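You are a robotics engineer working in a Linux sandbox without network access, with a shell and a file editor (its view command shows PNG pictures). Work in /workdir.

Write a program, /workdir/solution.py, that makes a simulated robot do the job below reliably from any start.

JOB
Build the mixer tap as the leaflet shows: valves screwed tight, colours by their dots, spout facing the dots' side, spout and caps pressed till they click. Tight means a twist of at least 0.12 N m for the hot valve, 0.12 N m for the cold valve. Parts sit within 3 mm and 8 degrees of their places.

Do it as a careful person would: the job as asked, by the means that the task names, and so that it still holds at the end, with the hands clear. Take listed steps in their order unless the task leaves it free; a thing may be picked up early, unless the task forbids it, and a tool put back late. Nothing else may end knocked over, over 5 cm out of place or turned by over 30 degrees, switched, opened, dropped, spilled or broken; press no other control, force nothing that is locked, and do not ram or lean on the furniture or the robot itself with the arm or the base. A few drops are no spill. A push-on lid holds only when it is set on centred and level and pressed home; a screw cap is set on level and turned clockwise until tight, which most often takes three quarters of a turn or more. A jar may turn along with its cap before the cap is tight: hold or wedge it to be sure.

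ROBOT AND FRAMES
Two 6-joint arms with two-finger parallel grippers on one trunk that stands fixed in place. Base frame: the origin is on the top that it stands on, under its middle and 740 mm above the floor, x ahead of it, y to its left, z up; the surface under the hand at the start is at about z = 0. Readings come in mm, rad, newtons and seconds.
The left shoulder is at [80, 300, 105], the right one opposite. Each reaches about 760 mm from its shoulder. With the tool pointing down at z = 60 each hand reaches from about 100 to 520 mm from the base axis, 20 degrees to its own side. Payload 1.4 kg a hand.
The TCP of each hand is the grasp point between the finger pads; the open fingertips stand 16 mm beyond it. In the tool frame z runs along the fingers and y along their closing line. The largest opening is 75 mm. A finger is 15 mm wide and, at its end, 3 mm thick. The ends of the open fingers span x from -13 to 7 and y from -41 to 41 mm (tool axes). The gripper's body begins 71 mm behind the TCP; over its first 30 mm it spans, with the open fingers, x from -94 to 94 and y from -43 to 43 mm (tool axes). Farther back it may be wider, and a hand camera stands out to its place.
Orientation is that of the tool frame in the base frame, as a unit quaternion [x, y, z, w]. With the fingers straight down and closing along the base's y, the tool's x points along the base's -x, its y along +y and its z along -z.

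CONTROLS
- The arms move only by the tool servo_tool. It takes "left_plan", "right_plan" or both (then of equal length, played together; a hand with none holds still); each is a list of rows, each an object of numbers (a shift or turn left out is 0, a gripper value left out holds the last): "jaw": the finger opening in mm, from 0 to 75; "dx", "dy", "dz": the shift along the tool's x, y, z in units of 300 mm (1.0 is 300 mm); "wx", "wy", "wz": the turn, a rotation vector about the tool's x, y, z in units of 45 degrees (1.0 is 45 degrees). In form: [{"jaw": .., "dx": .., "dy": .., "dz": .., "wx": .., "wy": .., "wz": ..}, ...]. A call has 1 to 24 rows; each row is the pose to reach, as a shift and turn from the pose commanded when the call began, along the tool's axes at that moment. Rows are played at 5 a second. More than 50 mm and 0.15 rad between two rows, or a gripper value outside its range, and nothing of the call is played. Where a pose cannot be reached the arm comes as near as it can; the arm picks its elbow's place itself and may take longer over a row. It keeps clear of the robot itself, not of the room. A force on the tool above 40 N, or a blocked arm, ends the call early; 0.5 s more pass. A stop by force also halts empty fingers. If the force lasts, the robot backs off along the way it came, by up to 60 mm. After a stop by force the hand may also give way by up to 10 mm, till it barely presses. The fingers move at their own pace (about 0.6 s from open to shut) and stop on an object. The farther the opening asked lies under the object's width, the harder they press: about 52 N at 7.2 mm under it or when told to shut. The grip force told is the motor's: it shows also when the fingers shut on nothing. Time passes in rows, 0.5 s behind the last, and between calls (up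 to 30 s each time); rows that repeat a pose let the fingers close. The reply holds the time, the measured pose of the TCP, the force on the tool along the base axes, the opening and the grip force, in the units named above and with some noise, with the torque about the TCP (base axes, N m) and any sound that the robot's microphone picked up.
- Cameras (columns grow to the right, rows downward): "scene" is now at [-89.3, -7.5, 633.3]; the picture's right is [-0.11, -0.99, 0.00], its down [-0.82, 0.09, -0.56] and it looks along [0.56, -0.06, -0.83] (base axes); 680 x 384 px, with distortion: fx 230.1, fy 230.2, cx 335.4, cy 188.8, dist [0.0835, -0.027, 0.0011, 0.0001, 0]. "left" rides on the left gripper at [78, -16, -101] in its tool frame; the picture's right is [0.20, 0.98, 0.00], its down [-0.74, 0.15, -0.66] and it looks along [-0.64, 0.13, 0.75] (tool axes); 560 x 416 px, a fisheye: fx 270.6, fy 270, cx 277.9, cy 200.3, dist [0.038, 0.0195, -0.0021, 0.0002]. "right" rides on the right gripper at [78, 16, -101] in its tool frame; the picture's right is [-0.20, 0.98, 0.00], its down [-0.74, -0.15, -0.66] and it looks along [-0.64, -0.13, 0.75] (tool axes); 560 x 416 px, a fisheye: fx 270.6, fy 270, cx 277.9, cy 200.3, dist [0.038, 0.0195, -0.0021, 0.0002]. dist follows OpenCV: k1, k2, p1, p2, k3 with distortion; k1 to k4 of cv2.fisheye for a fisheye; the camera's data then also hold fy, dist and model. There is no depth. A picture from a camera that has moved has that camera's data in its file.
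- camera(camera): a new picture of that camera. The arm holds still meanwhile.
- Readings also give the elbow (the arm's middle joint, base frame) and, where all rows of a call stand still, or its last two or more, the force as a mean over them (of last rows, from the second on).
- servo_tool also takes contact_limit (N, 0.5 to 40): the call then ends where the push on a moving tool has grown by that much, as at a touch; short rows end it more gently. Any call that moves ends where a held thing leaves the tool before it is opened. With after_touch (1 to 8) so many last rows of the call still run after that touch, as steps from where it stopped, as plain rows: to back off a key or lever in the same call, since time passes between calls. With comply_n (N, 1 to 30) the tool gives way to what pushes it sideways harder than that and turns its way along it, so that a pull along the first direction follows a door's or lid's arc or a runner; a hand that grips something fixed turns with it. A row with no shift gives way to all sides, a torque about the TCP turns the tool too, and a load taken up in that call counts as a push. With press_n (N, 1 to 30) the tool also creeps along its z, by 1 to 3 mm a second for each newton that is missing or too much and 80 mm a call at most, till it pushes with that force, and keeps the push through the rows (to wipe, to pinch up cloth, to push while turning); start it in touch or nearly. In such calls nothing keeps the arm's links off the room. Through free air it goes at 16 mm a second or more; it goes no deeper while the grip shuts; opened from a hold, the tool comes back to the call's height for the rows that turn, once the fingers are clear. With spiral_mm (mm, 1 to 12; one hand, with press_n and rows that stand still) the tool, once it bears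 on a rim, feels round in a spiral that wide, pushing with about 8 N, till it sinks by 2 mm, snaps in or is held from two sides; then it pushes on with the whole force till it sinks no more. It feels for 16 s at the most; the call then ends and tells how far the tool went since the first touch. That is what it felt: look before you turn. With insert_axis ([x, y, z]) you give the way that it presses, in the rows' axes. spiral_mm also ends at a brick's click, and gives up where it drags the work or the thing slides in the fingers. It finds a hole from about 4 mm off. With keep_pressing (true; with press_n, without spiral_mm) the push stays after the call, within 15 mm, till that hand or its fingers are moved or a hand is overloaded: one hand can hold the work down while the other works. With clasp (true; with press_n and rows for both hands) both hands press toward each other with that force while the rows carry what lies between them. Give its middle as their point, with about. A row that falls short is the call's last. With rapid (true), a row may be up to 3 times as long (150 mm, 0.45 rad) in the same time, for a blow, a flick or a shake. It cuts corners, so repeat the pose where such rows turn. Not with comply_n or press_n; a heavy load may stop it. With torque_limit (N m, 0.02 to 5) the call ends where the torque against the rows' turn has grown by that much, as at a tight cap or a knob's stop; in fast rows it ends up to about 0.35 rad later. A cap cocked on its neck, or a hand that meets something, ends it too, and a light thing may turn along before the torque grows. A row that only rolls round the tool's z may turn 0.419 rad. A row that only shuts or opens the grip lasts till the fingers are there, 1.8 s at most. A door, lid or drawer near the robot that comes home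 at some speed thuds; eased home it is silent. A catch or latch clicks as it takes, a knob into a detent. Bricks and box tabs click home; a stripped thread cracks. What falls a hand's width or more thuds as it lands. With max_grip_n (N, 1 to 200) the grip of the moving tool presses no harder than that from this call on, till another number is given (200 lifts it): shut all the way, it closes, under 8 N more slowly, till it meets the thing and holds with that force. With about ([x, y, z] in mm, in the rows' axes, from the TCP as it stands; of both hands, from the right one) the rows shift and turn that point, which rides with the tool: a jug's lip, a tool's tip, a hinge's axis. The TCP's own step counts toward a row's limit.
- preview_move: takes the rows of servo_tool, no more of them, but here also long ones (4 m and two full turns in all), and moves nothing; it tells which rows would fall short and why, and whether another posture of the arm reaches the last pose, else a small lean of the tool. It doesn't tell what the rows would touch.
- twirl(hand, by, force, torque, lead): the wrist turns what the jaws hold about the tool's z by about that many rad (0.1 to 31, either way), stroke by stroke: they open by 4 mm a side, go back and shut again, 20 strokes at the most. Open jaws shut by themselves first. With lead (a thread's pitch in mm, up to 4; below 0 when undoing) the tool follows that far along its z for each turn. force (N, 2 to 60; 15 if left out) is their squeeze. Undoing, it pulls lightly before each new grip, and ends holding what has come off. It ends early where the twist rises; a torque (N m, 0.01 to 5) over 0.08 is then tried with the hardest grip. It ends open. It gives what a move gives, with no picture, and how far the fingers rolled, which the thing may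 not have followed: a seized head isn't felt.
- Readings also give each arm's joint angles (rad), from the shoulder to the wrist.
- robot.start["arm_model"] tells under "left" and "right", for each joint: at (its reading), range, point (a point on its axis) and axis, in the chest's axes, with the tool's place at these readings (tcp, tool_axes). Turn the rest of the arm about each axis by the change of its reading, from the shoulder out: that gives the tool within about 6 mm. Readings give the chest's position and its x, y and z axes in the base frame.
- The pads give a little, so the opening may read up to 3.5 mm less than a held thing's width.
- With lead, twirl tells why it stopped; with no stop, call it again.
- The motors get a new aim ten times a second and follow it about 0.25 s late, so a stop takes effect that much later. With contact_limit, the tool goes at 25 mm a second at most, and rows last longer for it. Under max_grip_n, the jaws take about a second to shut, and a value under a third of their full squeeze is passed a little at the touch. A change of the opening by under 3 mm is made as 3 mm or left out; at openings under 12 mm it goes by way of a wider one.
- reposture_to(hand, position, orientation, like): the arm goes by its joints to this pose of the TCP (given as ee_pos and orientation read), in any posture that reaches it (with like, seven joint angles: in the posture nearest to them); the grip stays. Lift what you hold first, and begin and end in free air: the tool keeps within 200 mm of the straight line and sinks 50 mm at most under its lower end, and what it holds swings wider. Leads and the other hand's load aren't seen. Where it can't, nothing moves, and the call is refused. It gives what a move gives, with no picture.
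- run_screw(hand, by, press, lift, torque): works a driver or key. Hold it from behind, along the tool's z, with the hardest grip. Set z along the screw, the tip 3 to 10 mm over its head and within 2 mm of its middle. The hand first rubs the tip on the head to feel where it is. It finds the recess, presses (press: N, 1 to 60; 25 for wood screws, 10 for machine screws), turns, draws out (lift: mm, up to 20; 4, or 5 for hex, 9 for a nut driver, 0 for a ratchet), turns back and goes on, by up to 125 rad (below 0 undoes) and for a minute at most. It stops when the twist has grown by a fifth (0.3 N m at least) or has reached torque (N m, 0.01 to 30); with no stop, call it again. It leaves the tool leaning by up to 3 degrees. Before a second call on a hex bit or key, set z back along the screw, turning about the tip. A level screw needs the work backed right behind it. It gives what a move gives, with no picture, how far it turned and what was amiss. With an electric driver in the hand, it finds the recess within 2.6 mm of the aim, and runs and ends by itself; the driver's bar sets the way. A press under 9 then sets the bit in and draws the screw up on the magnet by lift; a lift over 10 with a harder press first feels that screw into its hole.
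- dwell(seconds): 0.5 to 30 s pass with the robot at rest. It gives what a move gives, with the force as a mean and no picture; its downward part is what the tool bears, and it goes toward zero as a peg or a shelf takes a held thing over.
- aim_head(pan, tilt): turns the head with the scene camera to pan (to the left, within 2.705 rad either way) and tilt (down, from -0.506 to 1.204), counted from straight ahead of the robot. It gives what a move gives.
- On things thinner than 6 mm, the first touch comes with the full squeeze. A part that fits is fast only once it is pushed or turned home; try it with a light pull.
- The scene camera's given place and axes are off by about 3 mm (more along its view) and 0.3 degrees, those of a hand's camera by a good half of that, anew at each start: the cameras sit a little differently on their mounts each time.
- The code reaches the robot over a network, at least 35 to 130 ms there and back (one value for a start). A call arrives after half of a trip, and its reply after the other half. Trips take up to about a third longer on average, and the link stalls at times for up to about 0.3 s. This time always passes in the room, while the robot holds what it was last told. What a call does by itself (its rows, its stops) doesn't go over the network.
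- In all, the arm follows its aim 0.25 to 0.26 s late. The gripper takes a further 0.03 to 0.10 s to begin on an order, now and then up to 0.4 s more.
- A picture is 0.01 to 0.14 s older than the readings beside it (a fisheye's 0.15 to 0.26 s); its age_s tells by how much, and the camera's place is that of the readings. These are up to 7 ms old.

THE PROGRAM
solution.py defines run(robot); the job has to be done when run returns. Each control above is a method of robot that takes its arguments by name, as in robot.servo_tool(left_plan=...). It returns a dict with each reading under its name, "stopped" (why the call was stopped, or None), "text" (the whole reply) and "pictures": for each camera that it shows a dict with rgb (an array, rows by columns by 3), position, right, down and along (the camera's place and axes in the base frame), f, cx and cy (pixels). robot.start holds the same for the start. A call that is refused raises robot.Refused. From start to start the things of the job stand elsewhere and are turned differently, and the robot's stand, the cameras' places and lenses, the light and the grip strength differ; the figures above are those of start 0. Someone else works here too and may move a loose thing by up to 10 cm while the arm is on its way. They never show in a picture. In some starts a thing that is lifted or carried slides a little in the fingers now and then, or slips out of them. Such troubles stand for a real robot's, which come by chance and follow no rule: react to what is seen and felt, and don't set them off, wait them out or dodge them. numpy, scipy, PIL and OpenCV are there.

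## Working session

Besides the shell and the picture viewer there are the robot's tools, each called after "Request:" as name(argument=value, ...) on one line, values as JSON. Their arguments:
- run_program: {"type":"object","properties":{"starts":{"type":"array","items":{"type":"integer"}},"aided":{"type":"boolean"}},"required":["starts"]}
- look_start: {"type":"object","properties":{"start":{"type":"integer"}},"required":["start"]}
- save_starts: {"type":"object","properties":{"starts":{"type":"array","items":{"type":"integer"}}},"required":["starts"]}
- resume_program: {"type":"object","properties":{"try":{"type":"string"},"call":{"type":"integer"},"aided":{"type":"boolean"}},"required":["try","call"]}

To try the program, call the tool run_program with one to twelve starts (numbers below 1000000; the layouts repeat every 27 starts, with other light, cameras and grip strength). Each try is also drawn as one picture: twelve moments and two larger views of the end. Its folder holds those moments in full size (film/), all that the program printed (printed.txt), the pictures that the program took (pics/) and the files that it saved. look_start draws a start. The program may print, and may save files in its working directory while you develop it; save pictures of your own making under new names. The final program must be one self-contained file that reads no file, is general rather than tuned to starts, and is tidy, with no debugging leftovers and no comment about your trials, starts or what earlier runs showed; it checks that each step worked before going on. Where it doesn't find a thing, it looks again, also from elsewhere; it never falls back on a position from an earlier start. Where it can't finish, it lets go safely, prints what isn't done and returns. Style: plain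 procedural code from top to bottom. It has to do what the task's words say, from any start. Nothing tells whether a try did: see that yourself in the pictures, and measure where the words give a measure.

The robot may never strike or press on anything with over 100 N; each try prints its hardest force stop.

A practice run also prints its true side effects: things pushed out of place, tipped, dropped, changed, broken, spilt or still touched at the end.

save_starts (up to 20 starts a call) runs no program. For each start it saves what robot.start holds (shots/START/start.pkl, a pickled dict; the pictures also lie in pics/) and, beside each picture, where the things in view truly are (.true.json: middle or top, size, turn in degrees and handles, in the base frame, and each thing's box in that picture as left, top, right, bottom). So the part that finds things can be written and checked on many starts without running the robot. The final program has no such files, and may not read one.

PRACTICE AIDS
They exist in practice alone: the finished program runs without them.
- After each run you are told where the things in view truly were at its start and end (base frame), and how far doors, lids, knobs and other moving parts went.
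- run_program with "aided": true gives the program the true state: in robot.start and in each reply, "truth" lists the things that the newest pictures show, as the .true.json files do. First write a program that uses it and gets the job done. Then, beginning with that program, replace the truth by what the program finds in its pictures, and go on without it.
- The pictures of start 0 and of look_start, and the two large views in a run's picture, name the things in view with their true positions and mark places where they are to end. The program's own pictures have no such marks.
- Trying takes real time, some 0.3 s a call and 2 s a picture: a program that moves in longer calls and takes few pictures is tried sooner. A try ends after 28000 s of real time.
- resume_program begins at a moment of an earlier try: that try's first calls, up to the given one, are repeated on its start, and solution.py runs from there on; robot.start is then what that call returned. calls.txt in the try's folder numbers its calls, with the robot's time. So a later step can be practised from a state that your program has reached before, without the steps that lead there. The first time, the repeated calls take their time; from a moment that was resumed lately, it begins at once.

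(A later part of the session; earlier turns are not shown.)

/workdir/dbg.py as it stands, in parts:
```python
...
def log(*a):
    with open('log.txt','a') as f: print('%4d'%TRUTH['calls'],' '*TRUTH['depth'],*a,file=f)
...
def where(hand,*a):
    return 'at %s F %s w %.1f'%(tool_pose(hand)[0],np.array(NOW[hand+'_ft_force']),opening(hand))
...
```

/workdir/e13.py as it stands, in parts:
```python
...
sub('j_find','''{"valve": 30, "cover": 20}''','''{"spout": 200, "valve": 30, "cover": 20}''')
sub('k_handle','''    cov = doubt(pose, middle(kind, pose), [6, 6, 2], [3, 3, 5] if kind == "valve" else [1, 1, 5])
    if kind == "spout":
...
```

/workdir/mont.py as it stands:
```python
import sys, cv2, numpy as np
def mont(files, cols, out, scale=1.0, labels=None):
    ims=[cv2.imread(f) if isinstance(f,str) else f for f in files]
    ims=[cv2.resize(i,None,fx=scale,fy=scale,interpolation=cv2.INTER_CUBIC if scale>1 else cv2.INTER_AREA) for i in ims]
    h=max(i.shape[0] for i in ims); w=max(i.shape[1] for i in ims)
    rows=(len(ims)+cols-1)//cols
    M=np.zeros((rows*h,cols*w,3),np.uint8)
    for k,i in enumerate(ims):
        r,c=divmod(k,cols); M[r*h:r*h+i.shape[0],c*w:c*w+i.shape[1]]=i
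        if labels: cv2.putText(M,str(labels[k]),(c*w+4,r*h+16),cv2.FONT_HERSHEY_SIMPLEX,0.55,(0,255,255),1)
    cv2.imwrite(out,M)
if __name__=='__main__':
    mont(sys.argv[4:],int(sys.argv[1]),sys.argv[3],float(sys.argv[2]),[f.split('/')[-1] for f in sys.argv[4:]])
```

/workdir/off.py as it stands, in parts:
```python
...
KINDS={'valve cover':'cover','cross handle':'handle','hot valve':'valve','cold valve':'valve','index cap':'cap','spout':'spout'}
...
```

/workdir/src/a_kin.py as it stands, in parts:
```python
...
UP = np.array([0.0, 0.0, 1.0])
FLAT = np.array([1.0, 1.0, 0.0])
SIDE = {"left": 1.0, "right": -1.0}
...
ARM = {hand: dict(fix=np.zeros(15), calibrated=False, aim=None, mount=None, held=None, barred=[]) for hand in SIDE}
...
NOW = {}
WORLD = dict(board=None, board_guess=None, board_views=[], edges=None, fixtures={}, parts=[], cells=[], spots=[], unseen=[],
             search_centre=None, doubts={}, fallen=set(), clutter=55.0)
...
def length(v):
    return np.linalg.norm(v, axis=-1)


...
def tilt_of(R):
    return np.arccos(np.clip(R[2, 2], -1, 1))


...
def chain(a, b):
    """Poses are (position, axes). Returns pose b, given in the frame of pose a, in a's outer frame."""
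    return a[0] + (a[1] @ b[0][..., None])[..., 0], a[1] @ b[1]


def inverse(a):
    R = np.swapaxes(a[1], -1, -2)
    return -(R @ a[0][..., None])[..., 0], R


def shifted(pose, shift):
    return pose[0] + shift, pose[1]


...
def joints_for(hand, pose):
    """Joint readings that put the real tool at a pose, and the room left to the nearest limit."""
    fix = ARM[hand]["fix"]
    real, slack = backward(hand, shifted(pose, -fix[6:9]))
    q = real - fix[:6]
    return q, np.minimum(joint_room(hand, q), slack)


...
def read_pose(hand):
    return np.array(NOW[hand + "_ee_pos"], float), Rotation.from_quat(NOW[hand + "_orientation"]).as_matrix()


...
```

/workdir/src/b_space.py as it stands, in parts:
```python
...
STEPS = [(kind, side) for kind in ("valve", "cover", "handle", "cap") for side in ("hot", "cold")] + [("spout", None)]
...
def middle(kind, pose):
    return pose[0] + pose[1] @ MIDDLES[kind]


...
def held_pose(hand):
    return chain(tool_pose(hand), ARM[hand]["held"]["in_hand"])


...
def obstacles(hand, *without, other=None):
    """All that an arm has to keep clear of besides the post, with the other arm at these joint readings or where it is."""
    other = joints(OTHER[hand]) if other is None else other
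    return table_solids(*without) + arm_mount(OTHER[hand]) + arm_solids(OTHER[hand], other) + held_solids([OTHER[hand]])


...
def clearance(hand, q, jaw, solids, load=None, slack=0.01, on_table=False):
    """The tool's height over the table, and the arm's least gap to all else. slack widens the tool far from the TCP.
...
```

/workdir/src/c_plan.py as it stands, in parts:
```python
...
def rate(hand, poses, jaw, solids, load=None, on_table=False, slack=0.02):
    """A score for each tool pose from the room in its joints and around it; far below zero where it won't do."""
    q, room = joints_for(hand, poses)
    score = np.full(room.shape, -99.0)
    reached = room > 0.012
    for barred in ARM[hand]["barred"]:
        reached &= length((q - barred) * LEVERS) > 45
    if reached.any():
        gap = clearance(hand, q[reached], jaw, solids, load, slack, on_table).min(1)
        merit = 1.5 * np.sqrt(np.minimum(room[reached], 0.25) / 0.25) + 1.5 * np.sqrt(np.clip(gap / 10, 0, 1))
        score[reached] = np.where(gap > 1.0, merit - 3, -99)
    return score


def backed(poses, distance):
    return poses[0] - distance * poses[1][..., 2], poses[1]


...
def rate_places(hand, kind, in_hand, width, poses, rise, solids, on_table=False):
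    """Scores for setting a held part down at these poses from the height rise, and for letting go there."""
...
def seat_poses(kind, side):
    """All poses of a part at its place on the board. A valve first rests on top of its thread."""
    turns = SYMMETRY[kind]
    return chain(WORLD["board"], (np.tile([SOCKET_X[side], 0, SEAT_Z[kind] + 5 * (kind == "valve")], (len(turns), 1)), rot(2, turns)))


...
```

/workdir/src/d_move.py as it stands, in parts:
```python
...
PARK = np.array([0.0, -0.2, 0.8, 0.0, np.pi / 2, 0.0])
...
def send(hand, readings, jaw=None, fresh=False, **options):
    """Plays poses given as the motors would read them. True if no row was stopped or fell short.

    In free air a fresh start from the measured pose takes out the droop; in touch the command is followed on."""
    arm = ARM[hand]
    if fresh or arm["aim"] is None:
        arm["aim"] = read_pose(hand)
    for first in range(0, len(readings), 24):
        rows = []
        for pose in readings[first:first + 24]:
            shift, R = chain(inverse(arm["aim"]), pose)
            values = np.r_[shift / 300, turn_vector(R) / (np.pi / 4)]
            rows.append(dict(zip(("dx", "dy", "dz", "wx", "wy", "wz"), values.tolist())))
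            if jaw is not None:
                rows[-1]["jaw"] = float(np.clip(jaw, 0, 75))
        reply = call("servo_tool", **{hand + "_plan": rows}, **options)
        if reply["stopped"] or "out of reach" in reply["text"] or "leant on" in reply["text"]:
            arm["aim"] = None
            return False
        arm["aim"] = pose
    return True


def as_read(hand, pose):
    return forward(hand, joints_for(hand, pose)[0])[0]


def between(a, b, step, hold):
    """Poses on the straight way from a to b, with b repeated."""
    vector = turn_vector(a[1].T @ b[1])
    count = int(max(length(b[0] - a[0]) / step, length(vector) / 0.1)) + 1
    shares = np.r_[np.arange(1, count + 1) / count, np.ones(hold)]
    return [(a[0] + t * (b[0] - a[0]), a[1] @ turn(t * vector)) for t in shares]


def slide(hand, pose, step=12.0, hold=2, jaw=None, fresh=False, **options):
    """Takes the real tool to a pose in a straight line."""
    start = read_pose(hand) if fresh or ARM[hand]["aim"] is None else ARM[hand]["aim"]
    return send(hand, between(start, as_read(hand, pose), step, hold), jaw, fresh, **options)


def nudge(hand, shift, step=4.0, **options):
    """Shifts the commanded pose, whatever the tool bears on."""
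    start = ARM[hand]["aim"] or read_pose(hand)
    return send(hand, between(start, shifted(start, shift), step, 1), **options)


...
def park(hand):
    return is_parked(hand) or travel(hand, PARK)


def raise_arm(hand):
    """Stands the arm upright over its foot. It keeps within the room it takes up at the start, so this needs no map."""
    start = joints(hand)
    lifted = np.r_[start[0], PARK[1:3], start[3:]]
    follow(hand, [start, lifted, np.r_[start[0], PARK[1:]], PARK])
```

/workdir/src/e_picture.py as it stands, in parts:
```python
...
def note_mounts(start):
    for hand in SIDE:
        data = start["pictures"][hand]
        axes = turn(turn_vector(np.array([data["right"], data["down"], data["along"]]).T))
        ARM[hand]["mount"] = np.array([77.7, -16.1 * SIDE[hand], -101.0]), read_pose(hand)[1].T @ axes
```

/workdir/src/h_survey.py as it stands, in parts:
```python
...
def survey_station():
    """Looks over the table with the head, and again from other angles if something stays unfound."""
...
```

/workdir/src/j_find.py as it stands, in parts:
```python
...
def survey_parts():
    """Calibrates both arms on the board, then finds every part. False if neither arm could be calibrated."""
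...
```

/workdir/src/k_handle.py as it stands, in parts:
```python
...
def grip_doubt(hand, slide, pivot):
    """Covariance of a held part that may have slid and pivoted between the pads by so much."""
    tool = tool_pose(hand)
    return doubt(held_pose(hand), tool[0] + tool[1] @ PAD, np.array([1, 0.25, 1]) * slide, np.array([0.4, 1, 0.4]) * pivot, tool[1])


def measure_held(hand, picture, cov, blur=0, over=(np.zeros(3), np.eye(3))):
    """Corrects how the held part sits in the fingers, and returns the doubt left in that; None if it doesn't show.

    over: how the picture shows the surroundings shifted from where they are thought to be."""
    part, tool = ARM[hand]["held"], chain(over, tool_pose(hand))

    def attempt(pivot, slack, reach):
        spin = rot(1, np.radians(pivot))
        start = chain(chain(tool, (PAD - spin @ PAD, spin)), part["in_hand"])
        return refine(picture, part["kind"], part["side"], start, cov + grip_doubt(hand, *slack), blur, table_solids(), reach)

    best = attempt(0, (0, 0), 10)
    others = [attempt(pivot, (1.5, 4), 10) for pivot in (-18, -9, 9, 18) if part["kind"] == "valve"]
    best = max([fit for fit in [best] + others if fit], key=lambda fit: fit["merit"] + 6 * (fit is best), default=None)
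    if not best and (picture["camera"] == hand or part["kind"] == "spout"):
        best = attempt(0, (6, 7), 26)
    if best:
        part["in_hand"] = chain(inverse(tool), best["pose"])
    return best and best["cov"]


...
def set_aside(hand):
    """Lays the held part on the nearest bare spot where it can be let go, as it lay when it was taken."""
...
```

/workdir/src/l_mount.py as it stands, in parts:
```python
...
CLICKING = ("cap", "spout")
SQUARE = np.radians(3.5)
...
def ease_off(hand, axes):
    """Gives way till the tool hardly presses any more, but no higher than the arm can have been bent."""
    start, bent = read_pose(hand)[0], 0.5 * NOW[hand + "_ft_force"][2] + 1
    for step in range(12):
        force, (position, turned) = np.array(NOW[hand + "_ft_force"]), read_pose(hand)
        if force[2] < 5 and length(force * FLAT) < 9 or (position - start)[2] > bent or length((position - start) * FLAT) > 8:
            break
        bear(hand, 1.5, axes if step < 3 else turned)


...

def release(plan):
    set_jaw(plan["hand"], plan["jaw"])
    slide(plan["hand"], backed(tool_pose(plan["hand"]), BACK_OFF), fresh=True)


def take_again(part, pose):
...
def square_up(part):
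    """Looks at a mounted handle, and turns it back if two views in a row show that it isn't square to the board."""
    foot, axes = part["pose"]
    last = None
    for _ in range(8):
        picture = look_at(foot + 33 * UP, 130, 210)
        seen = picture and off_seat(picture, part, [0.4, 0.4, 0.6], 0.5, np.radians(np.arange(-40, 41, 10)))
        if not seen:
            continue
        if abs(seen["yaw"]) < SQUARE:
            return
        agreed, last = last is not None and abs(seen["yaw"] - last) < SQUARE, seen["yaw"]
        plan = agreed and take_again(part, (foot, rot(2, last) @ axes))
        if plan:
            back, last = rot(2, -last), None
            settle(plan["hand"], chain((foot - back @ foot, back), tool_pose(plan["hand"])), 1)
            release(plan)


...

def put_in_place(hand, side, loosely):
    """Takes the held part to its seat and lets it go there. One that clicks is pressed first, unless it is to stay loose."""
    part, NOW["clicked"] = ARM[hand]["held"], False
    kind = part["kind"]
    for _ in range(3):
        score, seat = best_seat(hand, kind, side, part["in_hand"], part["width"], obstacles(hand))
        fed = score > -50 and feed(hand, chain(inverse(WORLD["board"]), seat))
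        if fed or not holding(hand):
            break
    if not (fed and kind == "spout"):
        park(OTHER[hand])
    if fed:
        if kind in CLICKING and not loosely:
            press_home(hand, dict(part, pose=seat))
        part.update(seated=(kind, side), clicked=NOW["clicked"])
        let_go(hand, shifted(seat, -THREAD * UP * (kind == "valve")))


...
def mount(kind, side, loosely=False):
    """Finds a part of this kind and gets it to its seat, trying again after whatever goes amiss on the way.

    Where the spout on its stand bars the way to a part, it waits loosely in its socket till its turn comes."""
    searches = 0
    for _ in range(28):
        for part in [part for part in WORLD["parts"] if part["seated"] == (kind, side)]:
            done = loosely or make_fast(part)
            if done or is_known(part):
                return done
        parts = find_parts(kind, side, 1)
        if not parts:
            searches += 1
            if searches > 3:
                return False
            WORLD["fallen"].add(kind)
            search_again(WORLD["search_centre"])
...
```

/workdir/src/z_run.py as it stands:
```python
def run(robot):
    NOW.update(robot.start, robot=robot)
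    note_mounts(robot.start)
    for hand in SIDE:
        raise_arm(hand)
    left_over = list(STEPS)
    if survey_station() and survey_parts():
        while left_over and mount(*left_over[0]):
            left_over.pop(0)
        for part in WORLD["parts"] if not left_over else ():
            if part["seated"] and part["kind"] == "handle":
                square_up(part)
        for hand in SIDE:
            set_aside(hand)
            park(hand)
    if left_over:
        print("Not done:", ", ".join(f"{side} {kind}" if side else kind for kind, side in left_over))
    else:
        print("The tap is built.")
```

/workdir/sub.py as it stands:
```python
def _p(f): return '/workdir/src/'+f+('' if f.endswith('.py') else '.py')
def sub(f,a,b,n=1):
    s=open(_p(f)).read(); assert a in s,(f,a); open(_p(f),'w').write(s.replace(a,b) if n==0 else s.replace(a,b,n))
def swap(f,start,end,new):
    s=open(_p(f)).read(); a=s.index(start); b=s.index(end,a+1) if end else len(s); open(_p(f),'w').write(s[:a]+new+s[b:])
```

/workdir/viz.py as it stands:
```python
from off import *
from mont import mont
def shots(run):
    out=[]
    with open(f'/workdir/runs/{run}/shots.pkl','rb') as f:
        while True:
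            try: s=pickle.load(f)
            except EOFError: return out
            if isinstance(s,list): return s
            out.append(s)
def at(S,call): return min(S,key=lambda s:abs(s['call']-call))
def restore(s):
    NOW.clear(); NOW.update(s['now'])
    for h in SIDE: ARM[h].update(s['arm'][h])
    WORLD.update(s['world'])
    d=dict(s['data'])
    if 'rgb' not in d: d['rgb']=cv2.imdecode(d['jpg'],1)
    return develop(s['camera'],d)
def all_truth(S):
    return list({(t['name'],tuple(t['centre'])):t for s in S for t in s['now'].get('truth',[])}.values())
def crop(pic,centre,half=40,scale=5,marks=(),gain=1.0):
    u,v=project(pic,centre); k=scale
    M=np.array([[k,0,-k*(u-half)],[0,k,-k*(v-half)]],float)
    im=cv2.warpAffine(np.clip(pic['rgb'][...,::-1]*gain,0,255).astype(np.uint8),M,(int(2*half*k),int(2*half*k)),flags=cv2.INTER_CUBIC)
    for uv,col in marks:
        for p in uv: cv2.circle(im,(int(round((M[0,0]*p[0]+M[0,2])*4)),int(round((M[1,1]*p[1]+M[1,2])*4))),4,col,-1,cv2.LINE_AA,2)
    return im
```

```bash
cd /workdir; cat > e.py <<'E'
from sub import *
sub('k_handle','''    others = [attempt(pivot, (1.5, 4), 10) for pivot in (-18, -9, 9, 18) if part["kind"] == "valve"]
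    best = max([fit for fit in [best] + others if fit], key=lambda fit: fit["merit"] + 6 * (fit is best), default=None)
    if not best and (picture["camera"] == hand or part["kind"] == "spout"):
        best = attempt(0, (6, 7), 26)
''','''    fits = [best] + [attempt(pivot, (1.5, 4), 10) for pivot in (-18, -9, 9, 18) if part["kind"] == "valve"]
    if not any(fits) and (picture["camera"] == hand or part["kind"] == "spout"):
        fits = [attempt(0, (6, 7), 26)] + [attempt(pivot, (3, 5), 14) for pivot in (-28, -14, 14, 28) if part["kind"] != "spout"]
    best = max([fit for fit in fits if fit], key=lambda fit: fit["merit"] + 6 * (fit is best), default=None)
''')
E
python3 e.py; cat > t2.py <<'E'
from viz import *
import re
for d in sorted(glob.glob('runs/05[01]*')):
    run=d[5:]; L=open(d+'/log.txt').read().split('\n')
    calls=[int(l[:4]) for l in L if 'measure_held -> False' in l or 'observe own -> None' in l][:6]
    if not calls: continue
    S=shots(run)
    for c in calls:
        s=at(S,c); hand=s['camera']
        if hand not in SIDE or not s['arm'][hand]['held']: continue
        pic=restore(s); part=ARM[hand]['held']; t0=np.degrees(tilt_of(held_pose(hand)[1]))
        r=measure_held(hand,pic,grip_doubt(hand,2,3)); p=held_pose(hand)
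        T=[(t['tilt'],(np.array(t['centre'])-middle(part['kind'],p)).round(0)) for t in NOW.get('truth',[]) if KINDS.get(t['name'])==part['kind'] and length(np.array(t['centre'])-p[0])<70]
        print(run,c,part['kind'],r is not None,'tilt %.0f -> %.0f'%(t0,np.degrees(tilt_of(p[1]))),T)
E
python3 t2.py
```

```text
050_start15 610 cap False tilt 1 -> 1 [(0, array([-3.,  1., -0.]))]
050_start21 585 handle False tilt 1 -> 1 [(0, array([-8.,  2.,  2.]))]
050_start21 838 cap False tilt 1 -> 1 [(1, array([-4.,  2.,  0.]))]
050_start9 430 handle True tilt 1 -> 9 [(0, array([-3., -7., -2.]))]
051_start11 136 valve False tilt 100 -> 100 [(98, array([-1., -0.,  1.]))]
051_start24 126 valve False tilt 99 -> 99 [(96, array([ 4., -2.,  0.]))]
051_start26 685 cap False tilt 0 -> 0 [(1, array([-1.,  4., -3.]))]
051_start26 709 cap True tilt 0 -> 1 [(0, array([-1.,  1.,  0.]))]
051_start27 90 valve False tilt 97 -> 97 [(81, array([ 7., -6.,  3.])), (98, array([ 48.,  70., -14.]))]
051_start27 93 valve False tilt 99 -> 99 [(82, array([ 7., -9.,  4.])), (98, array([ 92.,   6., -32.]))]
051_start27 473 handle True tilt 1 -> 27 [(24, array([ 0., -6.,  1.]))]
051_start27 477 handle True tilt 1 -> 27 [(24, array([-2.,  0., -1.]))]
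051_start27 486 handle True tilt 0 -> 28 [(24, array([-2.,  2., -0.]))]
051_start27 502 handle True tilt 2 -> 26 [(19, array([-3.,  5.,  1.]))]
051_start37 151 valve True tilt 0 -> 3 [(0, array([-1.,  1., 16.]))]
051_start37 300 valve False tilt 1 -> 1 [(0, array([-1.,  0.,  1.]))]
051_start4 178 valve False tilt 0 -> 0 [(1, array([-3., -2.,  0.]))]
051_start4 191 valve False tilt 1 -> 1 [(4, array([-3., -2., -0.]))]
051_start4 195 valve False tilt 4 -> 4 [(6, array([-2., -1., -1.]))]
051_start43 132 valve False tilt 94 -> 94 [(97, array([-1.,  3., -1.]))]
051_start43 225 valve False tilt 99 -> 99 [(101, array([-3.,  2., -5.]))]
051_start46 735 spout True tilt 1 -> 6 []
```

```bash
cd /workdir; for r in runs/05[01]*; do grep -B2 -A1 "put_in_place [lr]" $r/log.txt | awk -v r=$(basename $r) '/measure_held/{m=$0} /put_in_place ->/{print r, m}' ; done | sed 's/  */ /g'; echo; for r in runs/05[01]*; do grep -A1 "  feed [lr]" $r/log.txt | grep "feed -> False" | sed "s|^|$(basename $r)|"; done; grep -c "feed -> False" runs/05[01]*/log.txt | grep -v ":0"
```

```text
runs/050_start14/log.txt:1
runs/050_start17/log.txt:1
runs/050_start5/log.txt:2
runs/051_start11/log.txt:1
runs/051_start23/log.txt:2
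runs/051_start24/log.txt:1
runs/051_start26/log.txt:1
runs/051_start27/log.txt:2
runs/051_start3/log.txt:1
runs/051_start4/log.txt:1
runs/051_start46/log.txt:2
```

```bash
cd /workdir; for r in 051_start24 051_start46 051_start11 051_start4 050_start14 050_start17; do echo == $r; grep -n "plan_for \[[hc][a-z]* valve\|measure_held -> \|feed ->\|put_down [lr]\|put_in_place\|mount cover hot" runs/$r/log.txt | sed '/mount cover hot/q' | sed 's/^[0-9]*://; s/  */ /g; s/plan_for .*-> //' | cut -c1-170 | grep -v "put_in_place ->"; done
```

```text
== 051_start24
 80 [hot valve [394.6 355.9 14.9] t97, plan left w46 j62 s-2.9 tool [409.5 377.1 28.1] lean 39 spot [286.9 435.2 15.9]] 
 97 [hot valve [404.4 332.9 15.5] t97, plan left w46 j62 s-2.9 tool [410. 354.7 26.6] lean 32 spot [284.8 432. 15.9]] 
 111 measure_held -> True shift [-1.1 3.8 2.3] turn [-2. -1.3 1.4]
 111 put_down left [284.8 432. 15.9] t98
 115 [hot valve [425.5 365.8 15.1] t97, plan left w46 j62 s-2.9 tool [432. 387.9 24.7] lean 41 spot [494.5 500. 15.9]] 
 126 measure_held -> False shift [0. 0. 0.] turn [0. 0. 0.]
 126 put_down left [494.5 500. 15.9] t98
 129 measure_held -> True shift [-3.4 4.2 4.6] turn [-1.3 -1.6 1.2]
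 138 [hot valve [492.5 509.1 15.9] t98, plan left w24 j42 s-1.6 tool [471.3 529.5 21.4] lean 31] 
 151 measure_held -> True shift [ 1.8 0.1 -1.6] turn [-0. 1.2 -0. ]
 151 put_in_place left hot False
 177 feed -> True 
 224 [cold valve [320.9 465.7 15.3] t98, plan left w24 j42 s-2.5 tool [345.1 465.8 18.6] lean 0 spot [423.8 500. 15.9]] 
 236 measure_held -> True shift [ 0. 0.1 -1.4] turn [-0. 0.2 -0.1]
 236 put_down left [423.8 500. 15.9] t98
 240 measure_held -> True shift [ 0.3 -0.3 -0.5] turn [-0.1 -0. -0.7]
 250 [cold valve [423. 499.6 15.3] t97, plan left w24 j42 s-1.9 tool [396.8 525.4 16.7] lean 46] 
 262 measure_held -> True shift [-0.1 0.5 -0.8] turn [-0.5 -0.3 -0.5]
 262 put_in_place left cold False
 266 put_down left [393.2 541.6 15.9] t98
 269 measure_held -> True shift [ 0.1 0. -0.5] turn [ 0. -0.5 0. ]
 278 [cold valve [394.4 540.7 16.2] t98, plan left w24 j42 s-2.0 tool [363.2 559.1 16.5] lean 47] 
 289 measure_held -> True shift [ 0.2 0.2 -0. ] turn [-0.2 -0.4 -0.2]
 289 put_in_place left cold False
 293 put_down left [359.9 585. 15.9] t98
 297 measure_held -> True shift [0.3 0.3 0.2] turn [0. 0.6 0.1]
 306 [cold valve [359.1 584.5 15.6] t98, plan left w24 j42 s-1.9 tool [368.8 549.1 16.6] lean 46] 
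 320 measure_held -> True shift [0.4 0. 0.3] turn [ 0.1 -0. 0.2]
 320 put_in_place left cold False
 345 feed -> True 
 392 mount cover hot
== 051_start46
 76 [hot valve [359.6 408.4 14.6] t97, plan left w46 j62 s-3.2 tool [336.5 404.9 23.7] lean 44 spot [189.8 640.2 15.9]] 
 90 measure_held -> True shift [-1.1 3.9 2.9] turn [-1.5 0.2 0.2]
 90 put_down left [189.8 640.2 15.9] t98
 93 measure_held -> True shift [-0.2 0.1 0.4] turn [-0.3 -0.2 0.1]
 101 [hot valve [183.8 647.5 15.1] t96, plan left w24 j42 s-1.7 tool [154.5 649.2 21.4] lean 30] 
 113 measure_held -> True shift [ 1.4 0. -1.6] turn [-0.1 1.4 0.2]
 113 put_in_place left hot False
 138 feed -> False 
 144 put_down left [360.4 326. 15.9] t98
 148 measure_held -> True shift [ 1.1 -0.5 -2.2] turn [0.1 3.5 0. ]
 156 [hot valve [362.8 329.9 15.5] t98, plan left w24 j42 s-1.7 tool [367.4 300.5 21.4] lean 31] 
 168 measure_held -> True shift [ 0.5 -0. -0. ] turn [-0.1 1.7 0.6]
 168 put_in_place left hot False
 172 put_down left [364.1 217.4 15.9] t98
 176 measure_held -> True shift [ 0.1 0.1 -0.2] turn [-0.1 0.1 0.2]
 185 [hot valve [362.8 215.6 15.6] t98, plan left w24 j42 s-1.6 tool [366.5 245. 21.4] lean 31] 
 197 measure_held -> True shift [ 1.5 -0.3 -0.4] turn [0. 1.3 0.2]
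 197 put_in_place left hot False
 201 put_down left [363.5 217.4 15.9] t98
 204 measure_held -> True shift [ 0.1 -0.2 -0.2] turn [ 0.1 0.3 -0.1]
 214 [hot valve [362.2 215.5 15.3] t97, plan left w24 j42 s-1.6 tool [366.1 244.9 21.4] lean 31] 
 227 measure_held -> True shift [-0.5 -0.3 -1.2] turn [ 0.2 0.4 -0.3]
 227 put_in_place left hot False
 265 feed -> True 
 315 [cold valve [419.3 648. 15.7] t98, plan left w24 j42 s-2.7 tool [383.5 648.4 17.4] lean 40] 
 328 measure_held -> True shift [0.5 0.2 0.2] turn [-0.1 0.7 -0.1]
 328 put_in_place left cold False
 332 put_down left [381.5 667.6 15.9] t98
 335 measure_held -> True shift [-0.1 -0. 0.1] turn [ 0.1 -0. 0.2]
 345 [cold valve [383.6 669.5 15.9] t98, plan left w24 j42 s-1.7 tool [357.8 643.8 16.6] lean 46] 
 358 measure_held -> True shift [ 0.5 0.5 -0.8] turn [-0.2 -0. -0. ]
 358 put_in_place left cold False
 380 feed -> True 
 428 mount cover hot
== 051_start11
 123 [hot valve [493.9 232.2 14.8] t97, plan left w24 j42 s-1.5 tool [473.9 200.9 16.7] lean 46] 
 136 measure_held -> False shift [0. 0. 0.] turn [0. 0. 0.]
 136 put_in_place left hot False
 153 feed -> True 
 200 [cold valve [430.4 284.3 16.1] t98, plan left w24 j33 s-3.0 tool [439.2 311. 20.6] lean 29] 
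 214 measure_held -> True shift [1.3 0.3 0.8] turn [-0.3 0.5 0.8]
 214 put_in_place left cold False
 237 feed -> False 
== 051_start4
 128 [hot valve [ 464.2 -166.9 15.3] t97, plan right w24 j42 s-2.6 tool [ 459.6 -143.1 18.7] lean 0 spot [126.9 59.6 15.9]] 
 139 measure_held -> True shift [1. 0.1 0.5] turn [-0. 1. -0.2]
 139 put_down right [126.9 59.6 15.9] t98
 142 measure_held -> True shift [ 0.1 0.1 -0.1] turn [-0. 0.2 0. ]
 153 [hot valve [127.2 57.4 15.6] t98, plan left w24 j42 s-1.5 tool [143.1 80.8 21.2] lean 25] 
 166 measure_held -> True shift [-0.7 0.4 1.1] turn [-0.2 -1.5 0.6]
 166 put_in_place left hot False
 199 feed -> False 
 205 put_down left [440.5 109.8 15.9] t98
 209 measure_held -> True shift [ 0.6 -0.1 -1. ] turn [ 0. 0.6 -0.1]
 217 [hot valve [441.1 107. 15.1] t98, plan left w24 j42 s-1.5 tool [440.8 135.8 21.2] lean 26] 
 230 measure_held -> True shift [0.6 0.2 2.2] turn [-0.1 -2. 0.1]
 230 put_in_place left hot False
 255 feed -> True 
== 050_start14
 104 [hot valve [466.6 93.5 10.1] t83, plan left w24 j42 s-1.6 tool [451.5 124.3 17.7] lean 37] 
 119 measure_held -> True shift [-1.8 0.7 -1.2] turn [-0.5 -2.3 -0.4]
 119 put_in_place left hot False
 134 feed -> True 
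 177 [cold valve [633.5 110.6 15.4] t98, plan left w24 j33 s-3.2 tool [603. 129.2 16.9] lean 43] 
 179 [cold valve [633.8 109.8 16.9] t100, plan left w8 j24 s-3.4 tool [582.3 147.5 18.6] lean 25 spot [546.7 83.1 15.9]] 
 191 measure_held -> True shift [-0.7 0.3 0.2] turn [-0.1 0.6 -0.2]
 191 put_down left [546.7 83.1 15.9] t98
 194 measure_held -> True shift [-0.1 -0.4 0.4] turn [0.1 0.5 0.2]
 202 [cold valve [547. 84.3 15. ] t98, plan right w24 j42 s-1.5 tool [513.3 68.8 16.6] lean 46] 
 217 measure_held -> True shift [0.6 0.1 3. ] turn [0.2 4.8 0.2]
 217 put_in_place right cold False
 236 feed -> True 
 281 mount cover hot
== 050_start17
 70 [hot valve [504.8 70.2 14.6] t97, plan left w24 j42 s-2.3 tool [471.9 76.8 18.7] lean 22 spot [481. 11.9 15.9]] 
 84 measure_held -> True shift [-1. 0.3 0.2] turn [-0.2 -0.6 -0.6]
 84 put_down left [481. 11.9 15.9] t98
 87 measure_held -> True shift [-0.1 0.1 0.2] turn [-0.1 0.2 -0.2]
 97 [hot valve [483. 13.9 14.8] t97, plan left w24 j42 s-1.5 tool [448. 1.6 16.7] lean 46] 
 109 measure_held -> True shift [-0.5 0.5 -0.3] turn [-0.2 0.5 -0.1]
 109 put_in_place left hot False
 131 feed -> True 
 179 [cold valve [578. 167.1 14.9] t97, plan left w24 j42 s-2.5 tool [593.8 157.3 17.7] lean 37 spot [489.1 138.2 15.9]] 
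 193 measure_held -> True shift [-1.1 -0.1 -1. ] turn [-0.5 1.1 -0.4]
 193 put_down left [489.1 138.2 15.9] t98
 196 measure_held -> True shift [ 0.1 0.3 -1.7] turn [-0. 1.5 0. ]
 204 [cold valve [489.4 140.1 14.9] t97, plan right w24 j42 s-1.5 tool [487.7 103. 16.7] lean 46] 
 220 measure_held -> True shift [0.9 0.5 1.6] turn [-0.2 0.8 -0.2]
 220 put_in_place right cold False
 272 feed -> True 
 315 mount cover hot
```

```bash
cd /workdir; cat > t3.py <<'E'
from viz import *
for run,calls,side in (('051_start24',(262,289,320),'cold'),('051_start46',(168,197,227),'hot'),('051_start46',(328,358),'cold')):
    S=shots(run)
    for c in calls:
        s=at(S,c); hand=s['camera']; pic=restore(s); part=ARM[hand]['held']; g=part['in_hand']
        measure_held(hand,pic,grip_doubt(hand,2,3))
        print(run,c,'w',part['width'])
        for name,ih,w,sol in (('plan',g,24,obstacles(hand,other=PARK)),('meas',part['in_hand'],part['width'],obstacles(hand))):
            seats=seat_poses('valve',side); tools=chain(seats,inverse(ih))
            sc=rate_places(hand,'valve',ih,w,seats,24,sol); 
            qs=[joints_for(hand,t) for t in (shifted(tools,24*UP),tools,backed(tools,25))]
            room=np.min([r for q,r in qs],0); k=np.nonzero(room>-0.02)[0]
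            print('  ',name,sc.max().round(2),'room',room[k].round(3),'gap',np.min([clearance(hand,q[k],w+12*(i>0),sol,None,0.02).min(1) for i,(q,r) in enumerate(qs)],0).round(1))
E
python3 t3.py
```

```text
051_start24 262 w 24.0
   plan -1.18 room [ 0.05 -0.01  0.09  0.17  0.22  0.2   0.09  0.22  0.21  0.14] gap [ -8.4 -16.  -15.1   1.2 -11.1 -42.4 -49.1 -32.9 -25.  -25.5]
   meas -99.0 room [ 0.05 -0.01  0.09  0.18  0.23  0.19  0.08  0.22  0.21  0.14] gap [ -7.6 -16.7 -15.6   0.8 -11.  -42.  -48.8 -32.8 -24.4 -26.2]
051_start24 289 w 24.0
   plan -1.18 room [ 0.06 -0.01  0.09  0.17  0.23  0.2   0.07  0.23  0.21  0.15] gap [ -8.1 -16.6 -15.6   1.1 -11.1 -42.1 -48.6 -32.7 -24.3 -25.1]
   meas -99.0 room [ 0.05 -0.01  0.09  0.18  0.23  0.19  0.09  0.22  0.21  0.14] gap [ -8.3 -17.4 -16.1   0.9 -11.1 -42.1 -48.8 -32.8 -24.5 -26.8]
051_start24 320 w 24.0
   plan -1.18 room [ 0.05 -0.01  0.09  0.17  0.22  0.2   0.08  0.22  0.21  0.14] gap [ -8.4 -16.1 -15.2   1.2 -11.1 -42.4 -49.  -32.9 -24.9 -25.4]
   meas -1.2 room [ 0.05 -0.01  0.09  0.17  0.22  0.2   0.09  0.22  0.21  0.14] gap [ -8.8 -16.5 -15.5   1.1 -11.1 -42.5 -49.4 -33.1 -25.3 -26.1]
051_start46 168 w 24.0
   plan -0.84 room [0.23 0.05 0.19 0.14] gap [-31.9 -56.1 -22.9   1.6]
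   meas -99.0 room [0.17 0.03 0.17 0.06] gap [-36.2 -56.1 -23.2  -0.7]
051_start46 197 w 24.0
   plan -0.84 room [0.23 0.05 0.19 0.14] gap [-31.9 -56.1 -22.8   1.7]
   meas -99.0 room [0.2  0.03 0.18 0.11] gap [-34.3 -55.5 -22.3   0.6]
051_start46 227 w 24.0
   plan -0.84 room [0.23 0.05 0.19 0.14] gap [-31.9 -56.1 -22.9   1.6]
   meas -0.92 room [0.24 0.04 0.18 0.15] gap [-34.  -55.5 -22.3   1.9]
051_start46 328 w 24.0
   plan -1.63 room [-0.01  0.13  0.28  0.35  0.14  0.2   0.39  0.24  0.09] gap [-18.1 -22.  -22.  -22.  -18.1 -20.3 -19.6 -16.3   1.2]
   meas -99.0 room [-0.    0.14  0.29  0.35  0.13  0.2   0.39  0.24  0.1 ] gap [-17.7 -22.1 -21.7 -21.8 -17.9 -18.9 -18.  -15.1   1. ]
051_start46 358 w 24.0
   plan -0.94 room [0.04 0.17 0.3  0.38 0.08 0.2  0.39 0.26 0.13 0.  ] gap [-15.5 -16.4 -20.7 -16.4 -15.5  -6.7 -11.    1.5   2.2   2.2]
   meas -1.08 room [0.04 0.17 0.31 0.38 0.07 0.2  0.39 0.27 0.13 0.  ] gap [-16.4 -17.4 -21.  -17.2 -16.3  -6.9 -11.3   1.2   1.2   1.2]
```

```bash
cd /workdir; cat > e.py <<'E'
from sub import *
sub('c_plan','''    """A score for each tool pose from the room in its joints and around it; far below zero where it won't do."""
''','''    """A score for each tool pose from the room in its joints and around it; far below zero where it won't do.

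    A hand that holds its part already makes do with a little less room than was planned for."""
''')
sub('c_plan','np.where(gap > 1.0, merit - 3, -99)','np.where(gap > (-1.0 if ARM[hand]["held"] else 1.0), merit - 3, -99)')
sub('d_move','''    In free air a fresh start from the measured pose takes out the droop; in touch the command is followed on."""
    arm = ARM[hand]
    if fresh or arm["aim"] is None:
        arm["aim"] = read_pose(hand)
    for first in range(0, len(readings), 24):
        rows = []
        for pose in readings[first:first + 24]:
''','''    In free air a fresh start from the measured pose takes out the droop; in touch the command is followed on.
    The fingers move only once they are clear of where they began."""
    arm, start = ARM[hand], read_pose(hand)
    if fresh or arm["aim"] is None:
        arm["aim"] = start
    for first in range(0, len(readings), 24):
        rows = []
        for k, pose in enumerate(readings[first:first + 24], first):
''')
sub('d_move','            if jaw is not None:\n','            if jaw is not None and (length(pose[0] - start[0]) > 70 or k > len(readings) - 4):\n')
sub('d_move','def slide(hand, pose, step=12.0, hold=2, jaw=None, fresh=False, **options):','def slide(hand, pose, step=12.0, fresh=False):')
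sub('d_move','between(start, as_read(hand, pose), step, hold), jaw, fresh, **options)','between(start, as_read(hand, pose), step, 2), fresh=fresh)')
sub('d_move','def nudge(hand, shift, step=4.0, **options):','def nudge(hand, shift, step=4.0):')
sub('d_move','step, 1), **options)','step, 1))')
sub('l_mount','''    start, bent = read_pose(hand)[0], 0.5 * NOW[hand + "_ft_force"][2] + 1
''','''    start, bent = read_pose(hand)[0], 0.5 * NOW[hand + "_ft_force"][2] + 1
    aside = 8 + 0.5 * length(NOW[hand + "_ft_force"])
''')
sub('l_mount','length((position - start) * FLAT) > 8:','length((position - start) * FLAT) > aside:')
sub('l_mount','''    for _ in range(28):
        for part in [part''','''    for _ in range(28):
        for hand in SIDE:
            set_aside(hand)
        for part in [part''')
sub('l_mount','''            put_in_place(hand, side, loosely)
        set_aside(hand)
''','''            put_in_place(hand, side, loosely)
''')
sub('l_mount','''two views in a row show that it isn't square to the board."""
    foot, axes = part["pose"]
    last = None
''','''two views in a row show that it isn't square to the board.

    False if it was last seen well out of square."""
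    foot, axes = part["pose"]
    last, out = None, 0
''')
sub('l_mount','''        if abs(seen["yaw"]) < SQUARE:
            return
''','''        out = abs(seen["yaw"])
        if out < SQUARE:
            break
''')
sub('l_mount','''            release(plan)


def nut_grips''','''            release(plan)
    return out < 2 * SQUARE


def nut_grips''')
open('/workdir/src/z_run.py','w').write('''def run(robot):
    NOW.update(robot.start, robot=robot)
    note_mounts(robot.start)
    for hand in SIDE:
        raise_arm(hand)
    left_over, square = list(STEPS), {}
    if survey_station() and survey_parts():
        while left_over and mount(*left_over[0]):
            kind, side = left_over.pop(0)
            for part in WORLD["parts"] if kind in CLICKING else ():
                if part["seated"] and part["kind"] == "handle" and side in (None, part["seated"][1]):
                    square[part["seated"][1]] = square_up(part)
        for hand in SIDE:
            set_aside(hand)
            park(hand)
    faults = [f"the {side} {kind}" if side else f"the {kind}" for kind, side in left_over]
    faults += [f"squaring the {side} handle" for side in square if not square[side]]
    print("Not done: " + ", ".join(faults) if faults else "The tap is built.")
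''')
E
python3 e.py; grep -n "slide(.*hold\|nudge(.*=\|slide(.*jaw" src/*.py; ./mk.sh; cat src/h_survey.py; sed -n '1,110p' src/i_calibrate.py
```

```text
src/d_move.py:58:def nudge(hand, shift, step=4.0):
src/k_handle.py:150:        if not (nudge(hand, -down * up) if guided else slide(hand, shifted(pose, (above - down) * up), fresh=True)):
# ------------------------------------------------------------------ survey of the table

PLATES = [solid(arm_foot(hand), [38, 103, 3]) for hand in SIDE]


def find_fixture(pictures, name, turns, least, extent=340):
    """Looks for a fixture at these turns from the board and within extent of it, and notes it if it shows well enough."""
    yaws = turns + (yaw_of(WORLD["board"][1]) if WORLD["board"] else 0)
    rough = locate(pictures, name, WORLD["board"][0] if WORLD["board"] else MIDDLE, extent, 5, yaws)[0][1]
    score, pose = locate(pictures, name, rough[0], 14, 2, yaw_of(rough[1]) + np.radians(np.arange(-4, 5)))[0]
    if score > least:
        WORLD["fixtures"][name] = pose
    return score > least


def without(pictures, *names):
    solids = [s for name in names if name in WORLD["fixtures"] for s in moved(SOLIDS[name], WORLD["fixtures"][name])]
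    return [cover_solids(picture, solids) for picture in pictures]


def find_station(pictures):
    """Finds the board, the leaflet, the table's edges and the spout's stand. Beyond the table may be walls."""
    pictures, WORLD["board"] = [cover_solids(picture, POST + PLATES) for picture in pictures], None
    if not find_fixture(pictures, "board", np.radians(np.arange(0, 360, 4)), 0.35, 600):
        return False
    board = WORLD["board"] = WORLD["board_guess"] = WORLD["fixtures"]["board"]
    pictures = without(pictures, "board")
    find_fixture(pictures, "leaflet", np.radians(np.arange(-24, 25, 3)), 0.25, 500)
    WORLD["edges"] = [sign * np.array([table_edge(without(pictures, "leaflet"), sign * way) for way in np.eye(3)[:2]])
                      for sign in (-1, 1)]
    (left, front), (right, back) = WORLD["edges"]
    for name, x, y, turned in (("wall", 0, back, 0), ("wall 2", left - 45, 0, 1), ("wall 3", right + 45, 0, -1)):
        WORLD["fixtures"][name] = chain(board, (np.array([x, y, 0]), rot(2, turned * np.pi / 2)))
    cells = WORLD["cells"] = board[0] + patch(np.arange(left + 40, right - 30, 50), np.arange(front + 40, back - 30, 50), 0) @ board[1].T
    WORLD["spots"] = cells[(length(cells - board[0]) < 480) & on_table(cells, 85)]
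    find_fixture(pictures, "stand", YAWS[::6], 0.3)
    find_fixture(without(pictures, "stand"), "block", YAWS[:7:6], 0.45)
    return "stand" in WORLD["fixtures"] and "leaflet" in WORLD["fixtures"]


def survey_station():
    """Looks over the table with the head, and again from other angles if something stays unfound."""
    pictures = []
    for pans, tilt in (((-0.65, 0.0, 0.65), 1.0), ((-1.0, -0.3, 0.3, 1.0), 0.8), ((-0.5, 0.5), 1.2)):
        for pan in pans:
            call("aim_head", pan=pan, tilt=tilt)
            pictures.append(photograph("scene"))
        if find_station(pictures):
            break
    return "stand" in WORLD["fixtures"]


# ------------------------------------------------------------------ hand camera views and calibration

FIX_SPREAD = np.r_[np.radians([0.7, 0.7, 1.0, 3.5, 3.5, 3.5]), [4.0] * 3, [1.5, 1.5, 2.5], np.radians([0.2] * 3)]


def view_options(hand, target, near, far, *without, openness=3):
    """Joint readings from which the hand's camera sees a point past the fingers, each with a score."""
    count = 12000
    axes = turn(RANDOM.normal(0, 0.55, (count, 3)) * FLAT) @ tool_axes(RANDOM.uniform(-np.pi, np.pi, count), 0)
    sight = RANDOM.uniform([-0.52, -0.45, 1], [-0.22, 0.45, 1], (count, 3))
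    distance = RANDOM.uniform(near, far, count)
    eye = target - distance[:, None] * (axes @ unit(sight)[..., None])[..., 0]
    q, room = joints_for(hand, (eye - axes @ ARM[hand]["mount"][0], axes))
    score = 2 * unit(eye - target)[:, 2] - distance / 200 - np.abs(sight[:, 1]) - 5
    for barred in ARM[hand]["barred"]:
        room[length((q - barred) * LEVERS) < 45] = 0
    good = np.nonzero((room > 0.04) & (eye[:, 2] > 0.3 * distance))[0][:600]
    if len(good):
        margin, slack = (14, 0.02) if ARM[hand]["calibrated"] else (35, 0.08)
        gaps = clearance(hand, q[good], 75, obstacles(hand), slack=slack)
        score[good] += np.minimum(gaps[:, 1], 40) / 25
        good = good[(gaps > [margin + WORLD["clutter"], margin]).all(1)]
    blocking = obstacles(hand, *without) + POST + arm_mount(hand)[:1]
    spots = target + np.vstack([circle(10, 0, 6), np.zeros(3)])
    shown = np.mean([~hidden(eye[good], np.tile(spot, (len(good), 1)), blocking, 6) for spot in spots], 0)
    return q[good], score[good] + openness * shown


def solve_calibration():
    """Fits the board's place and both arms' errors to all the views of the board so far."""
    views, guess = WORLD["board_views"], WORLD["board_guess"]

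    def unpack(x):
        fixes = {}
        for hand, values in zip(SIDE, (x[3:18], x[18:])):
            fixes[hand] = fix = values * FIX_SPREAD
            fix[6:9] -= forward(hand, HOME + fix[:6])[0][0] - forward(hand, HOME)[0][0]
        return (guess[0] + 5 * x[:3] * FLAT, rot(2, 0.02 * x[2]) @ guess[1]), fixes

    groups = {hand: [np.array(values) for values in zip(*[view[1:] for view in views if view[0] == hand])] for hand in SIDE}

    def misfit(x):
        board, fixes = unpack(x)
        terms = [x]
        for hand, group in groups.items():
            if group:
                q, p, R, whiten = group
                seen = chain(true_camera(hand, q, fixes[hand]), (p, R))
                error = (whiten @ np.c_[seen[0] - board[0], turn_vector(seen[1] @ board[1].T)][..., None])[..., 0]
                size = (error ** 2).sum(1, keepdims=True) / 12 + 1e-9
                terms.append((error * np.sqrt(np.log1p(size) / size)).ravel())
        return np.concatenate(terms)

    WORLD["solution"] = least_squares(misfit, WORLD.get("solution", np.zeros(33)), max_nfev=25).x
    board, fixes = unpack(WORLD["solution"])
    WORLD["board"] = WORLD["fixtures"]["board"] = board
    for hand in SIDE:
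        ARM[hand]["fix"] = fixes[hand]


def note_board(picture, fit):
    """Adds a fit of the board to the calibration."""
    hand = picture["camera"]
    noise = doubt(fit["pose"], true_pose(hand, picture["q"])[0], 0.6, 0.2)
    cov = noise + np.linalg.inv(fit["info"] + np.diag([1e-3] * 3 + [30] * 3))
    seen = chain(inverse((picture["eye"], picture["axes"])), fit["pose"])
    WORLD["board_views"].append((hand, picture["q"], *seen, np.linalg.cholesky(np.linalg.inv(cov)).T))
    solve_calibration()
    place_camera(picture)


def measure_board(picture, rough, share=0.58, support=40):
    """The board as one picture shows it, or None. Before an arm is calibrated it may be far from where it is expected."""
    board, others = WORLD["board"], table_solids(WORLD["board"]) + held_solids()
    if rough:
        starts = [pose for _, pose in locate([picture], "board", board[0], 90, 3, yaw_of(board[1]) + np.radians(np.arange(-12, 13, 2)))]
        fits = [seek_outline(picture, "board", None, pose, doubt(pose, board[0], 12, 4), others, 10) for pose in starts]
        fits.append(seek_outline(picture, "board", None, board, doubt(board, picture["eye"], 10, 3.5), others, 40))
    else:
        fits = [seek_outline(picture, "board", None, board, doubt(board, picture["eye"], 3, 1), others, 8, 2)]
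    fit = max(fits, key=lambda fit: fit["support"])
    return fit if fit["share"] > share and fit["support"] > (90 if rough else support) else None


def calibrate(hand, wanted=8):
    """Looks at the board from postures that differ widely. Returns the pictures, with their cameras corrected."""
    target = WORLD["board"][0] + 70 * UP
    pictures, visited, good = [], [], 0
    for _ in range(2 * wanted):
        q, score = view_options(hand, target, 200 if good else 280, 380)
        if len(q) < 5:
            q, score = view_options(hand, target, 250, 620)
        if not len(q):
            break
        if visited:
            score = score + 4 * length((q[:, None] - np.array(visited)) * [1, 0.7, 0.7, 1, 1.3, 0.6]).min(1)
        visited.append(q[score.argmax()])
        if not travel(hand, visited[-1], 75):
            continue
        pictures.append(photograph(hand))
        fit = measure_board(pictures[-1], good < 4)
        if fit:
            note_board(pictures[-1], fit)
            good += 1
        if good >= wanted:
            break
    ARM[hand]["calibrated"] = good >= 4
    return pictures
```

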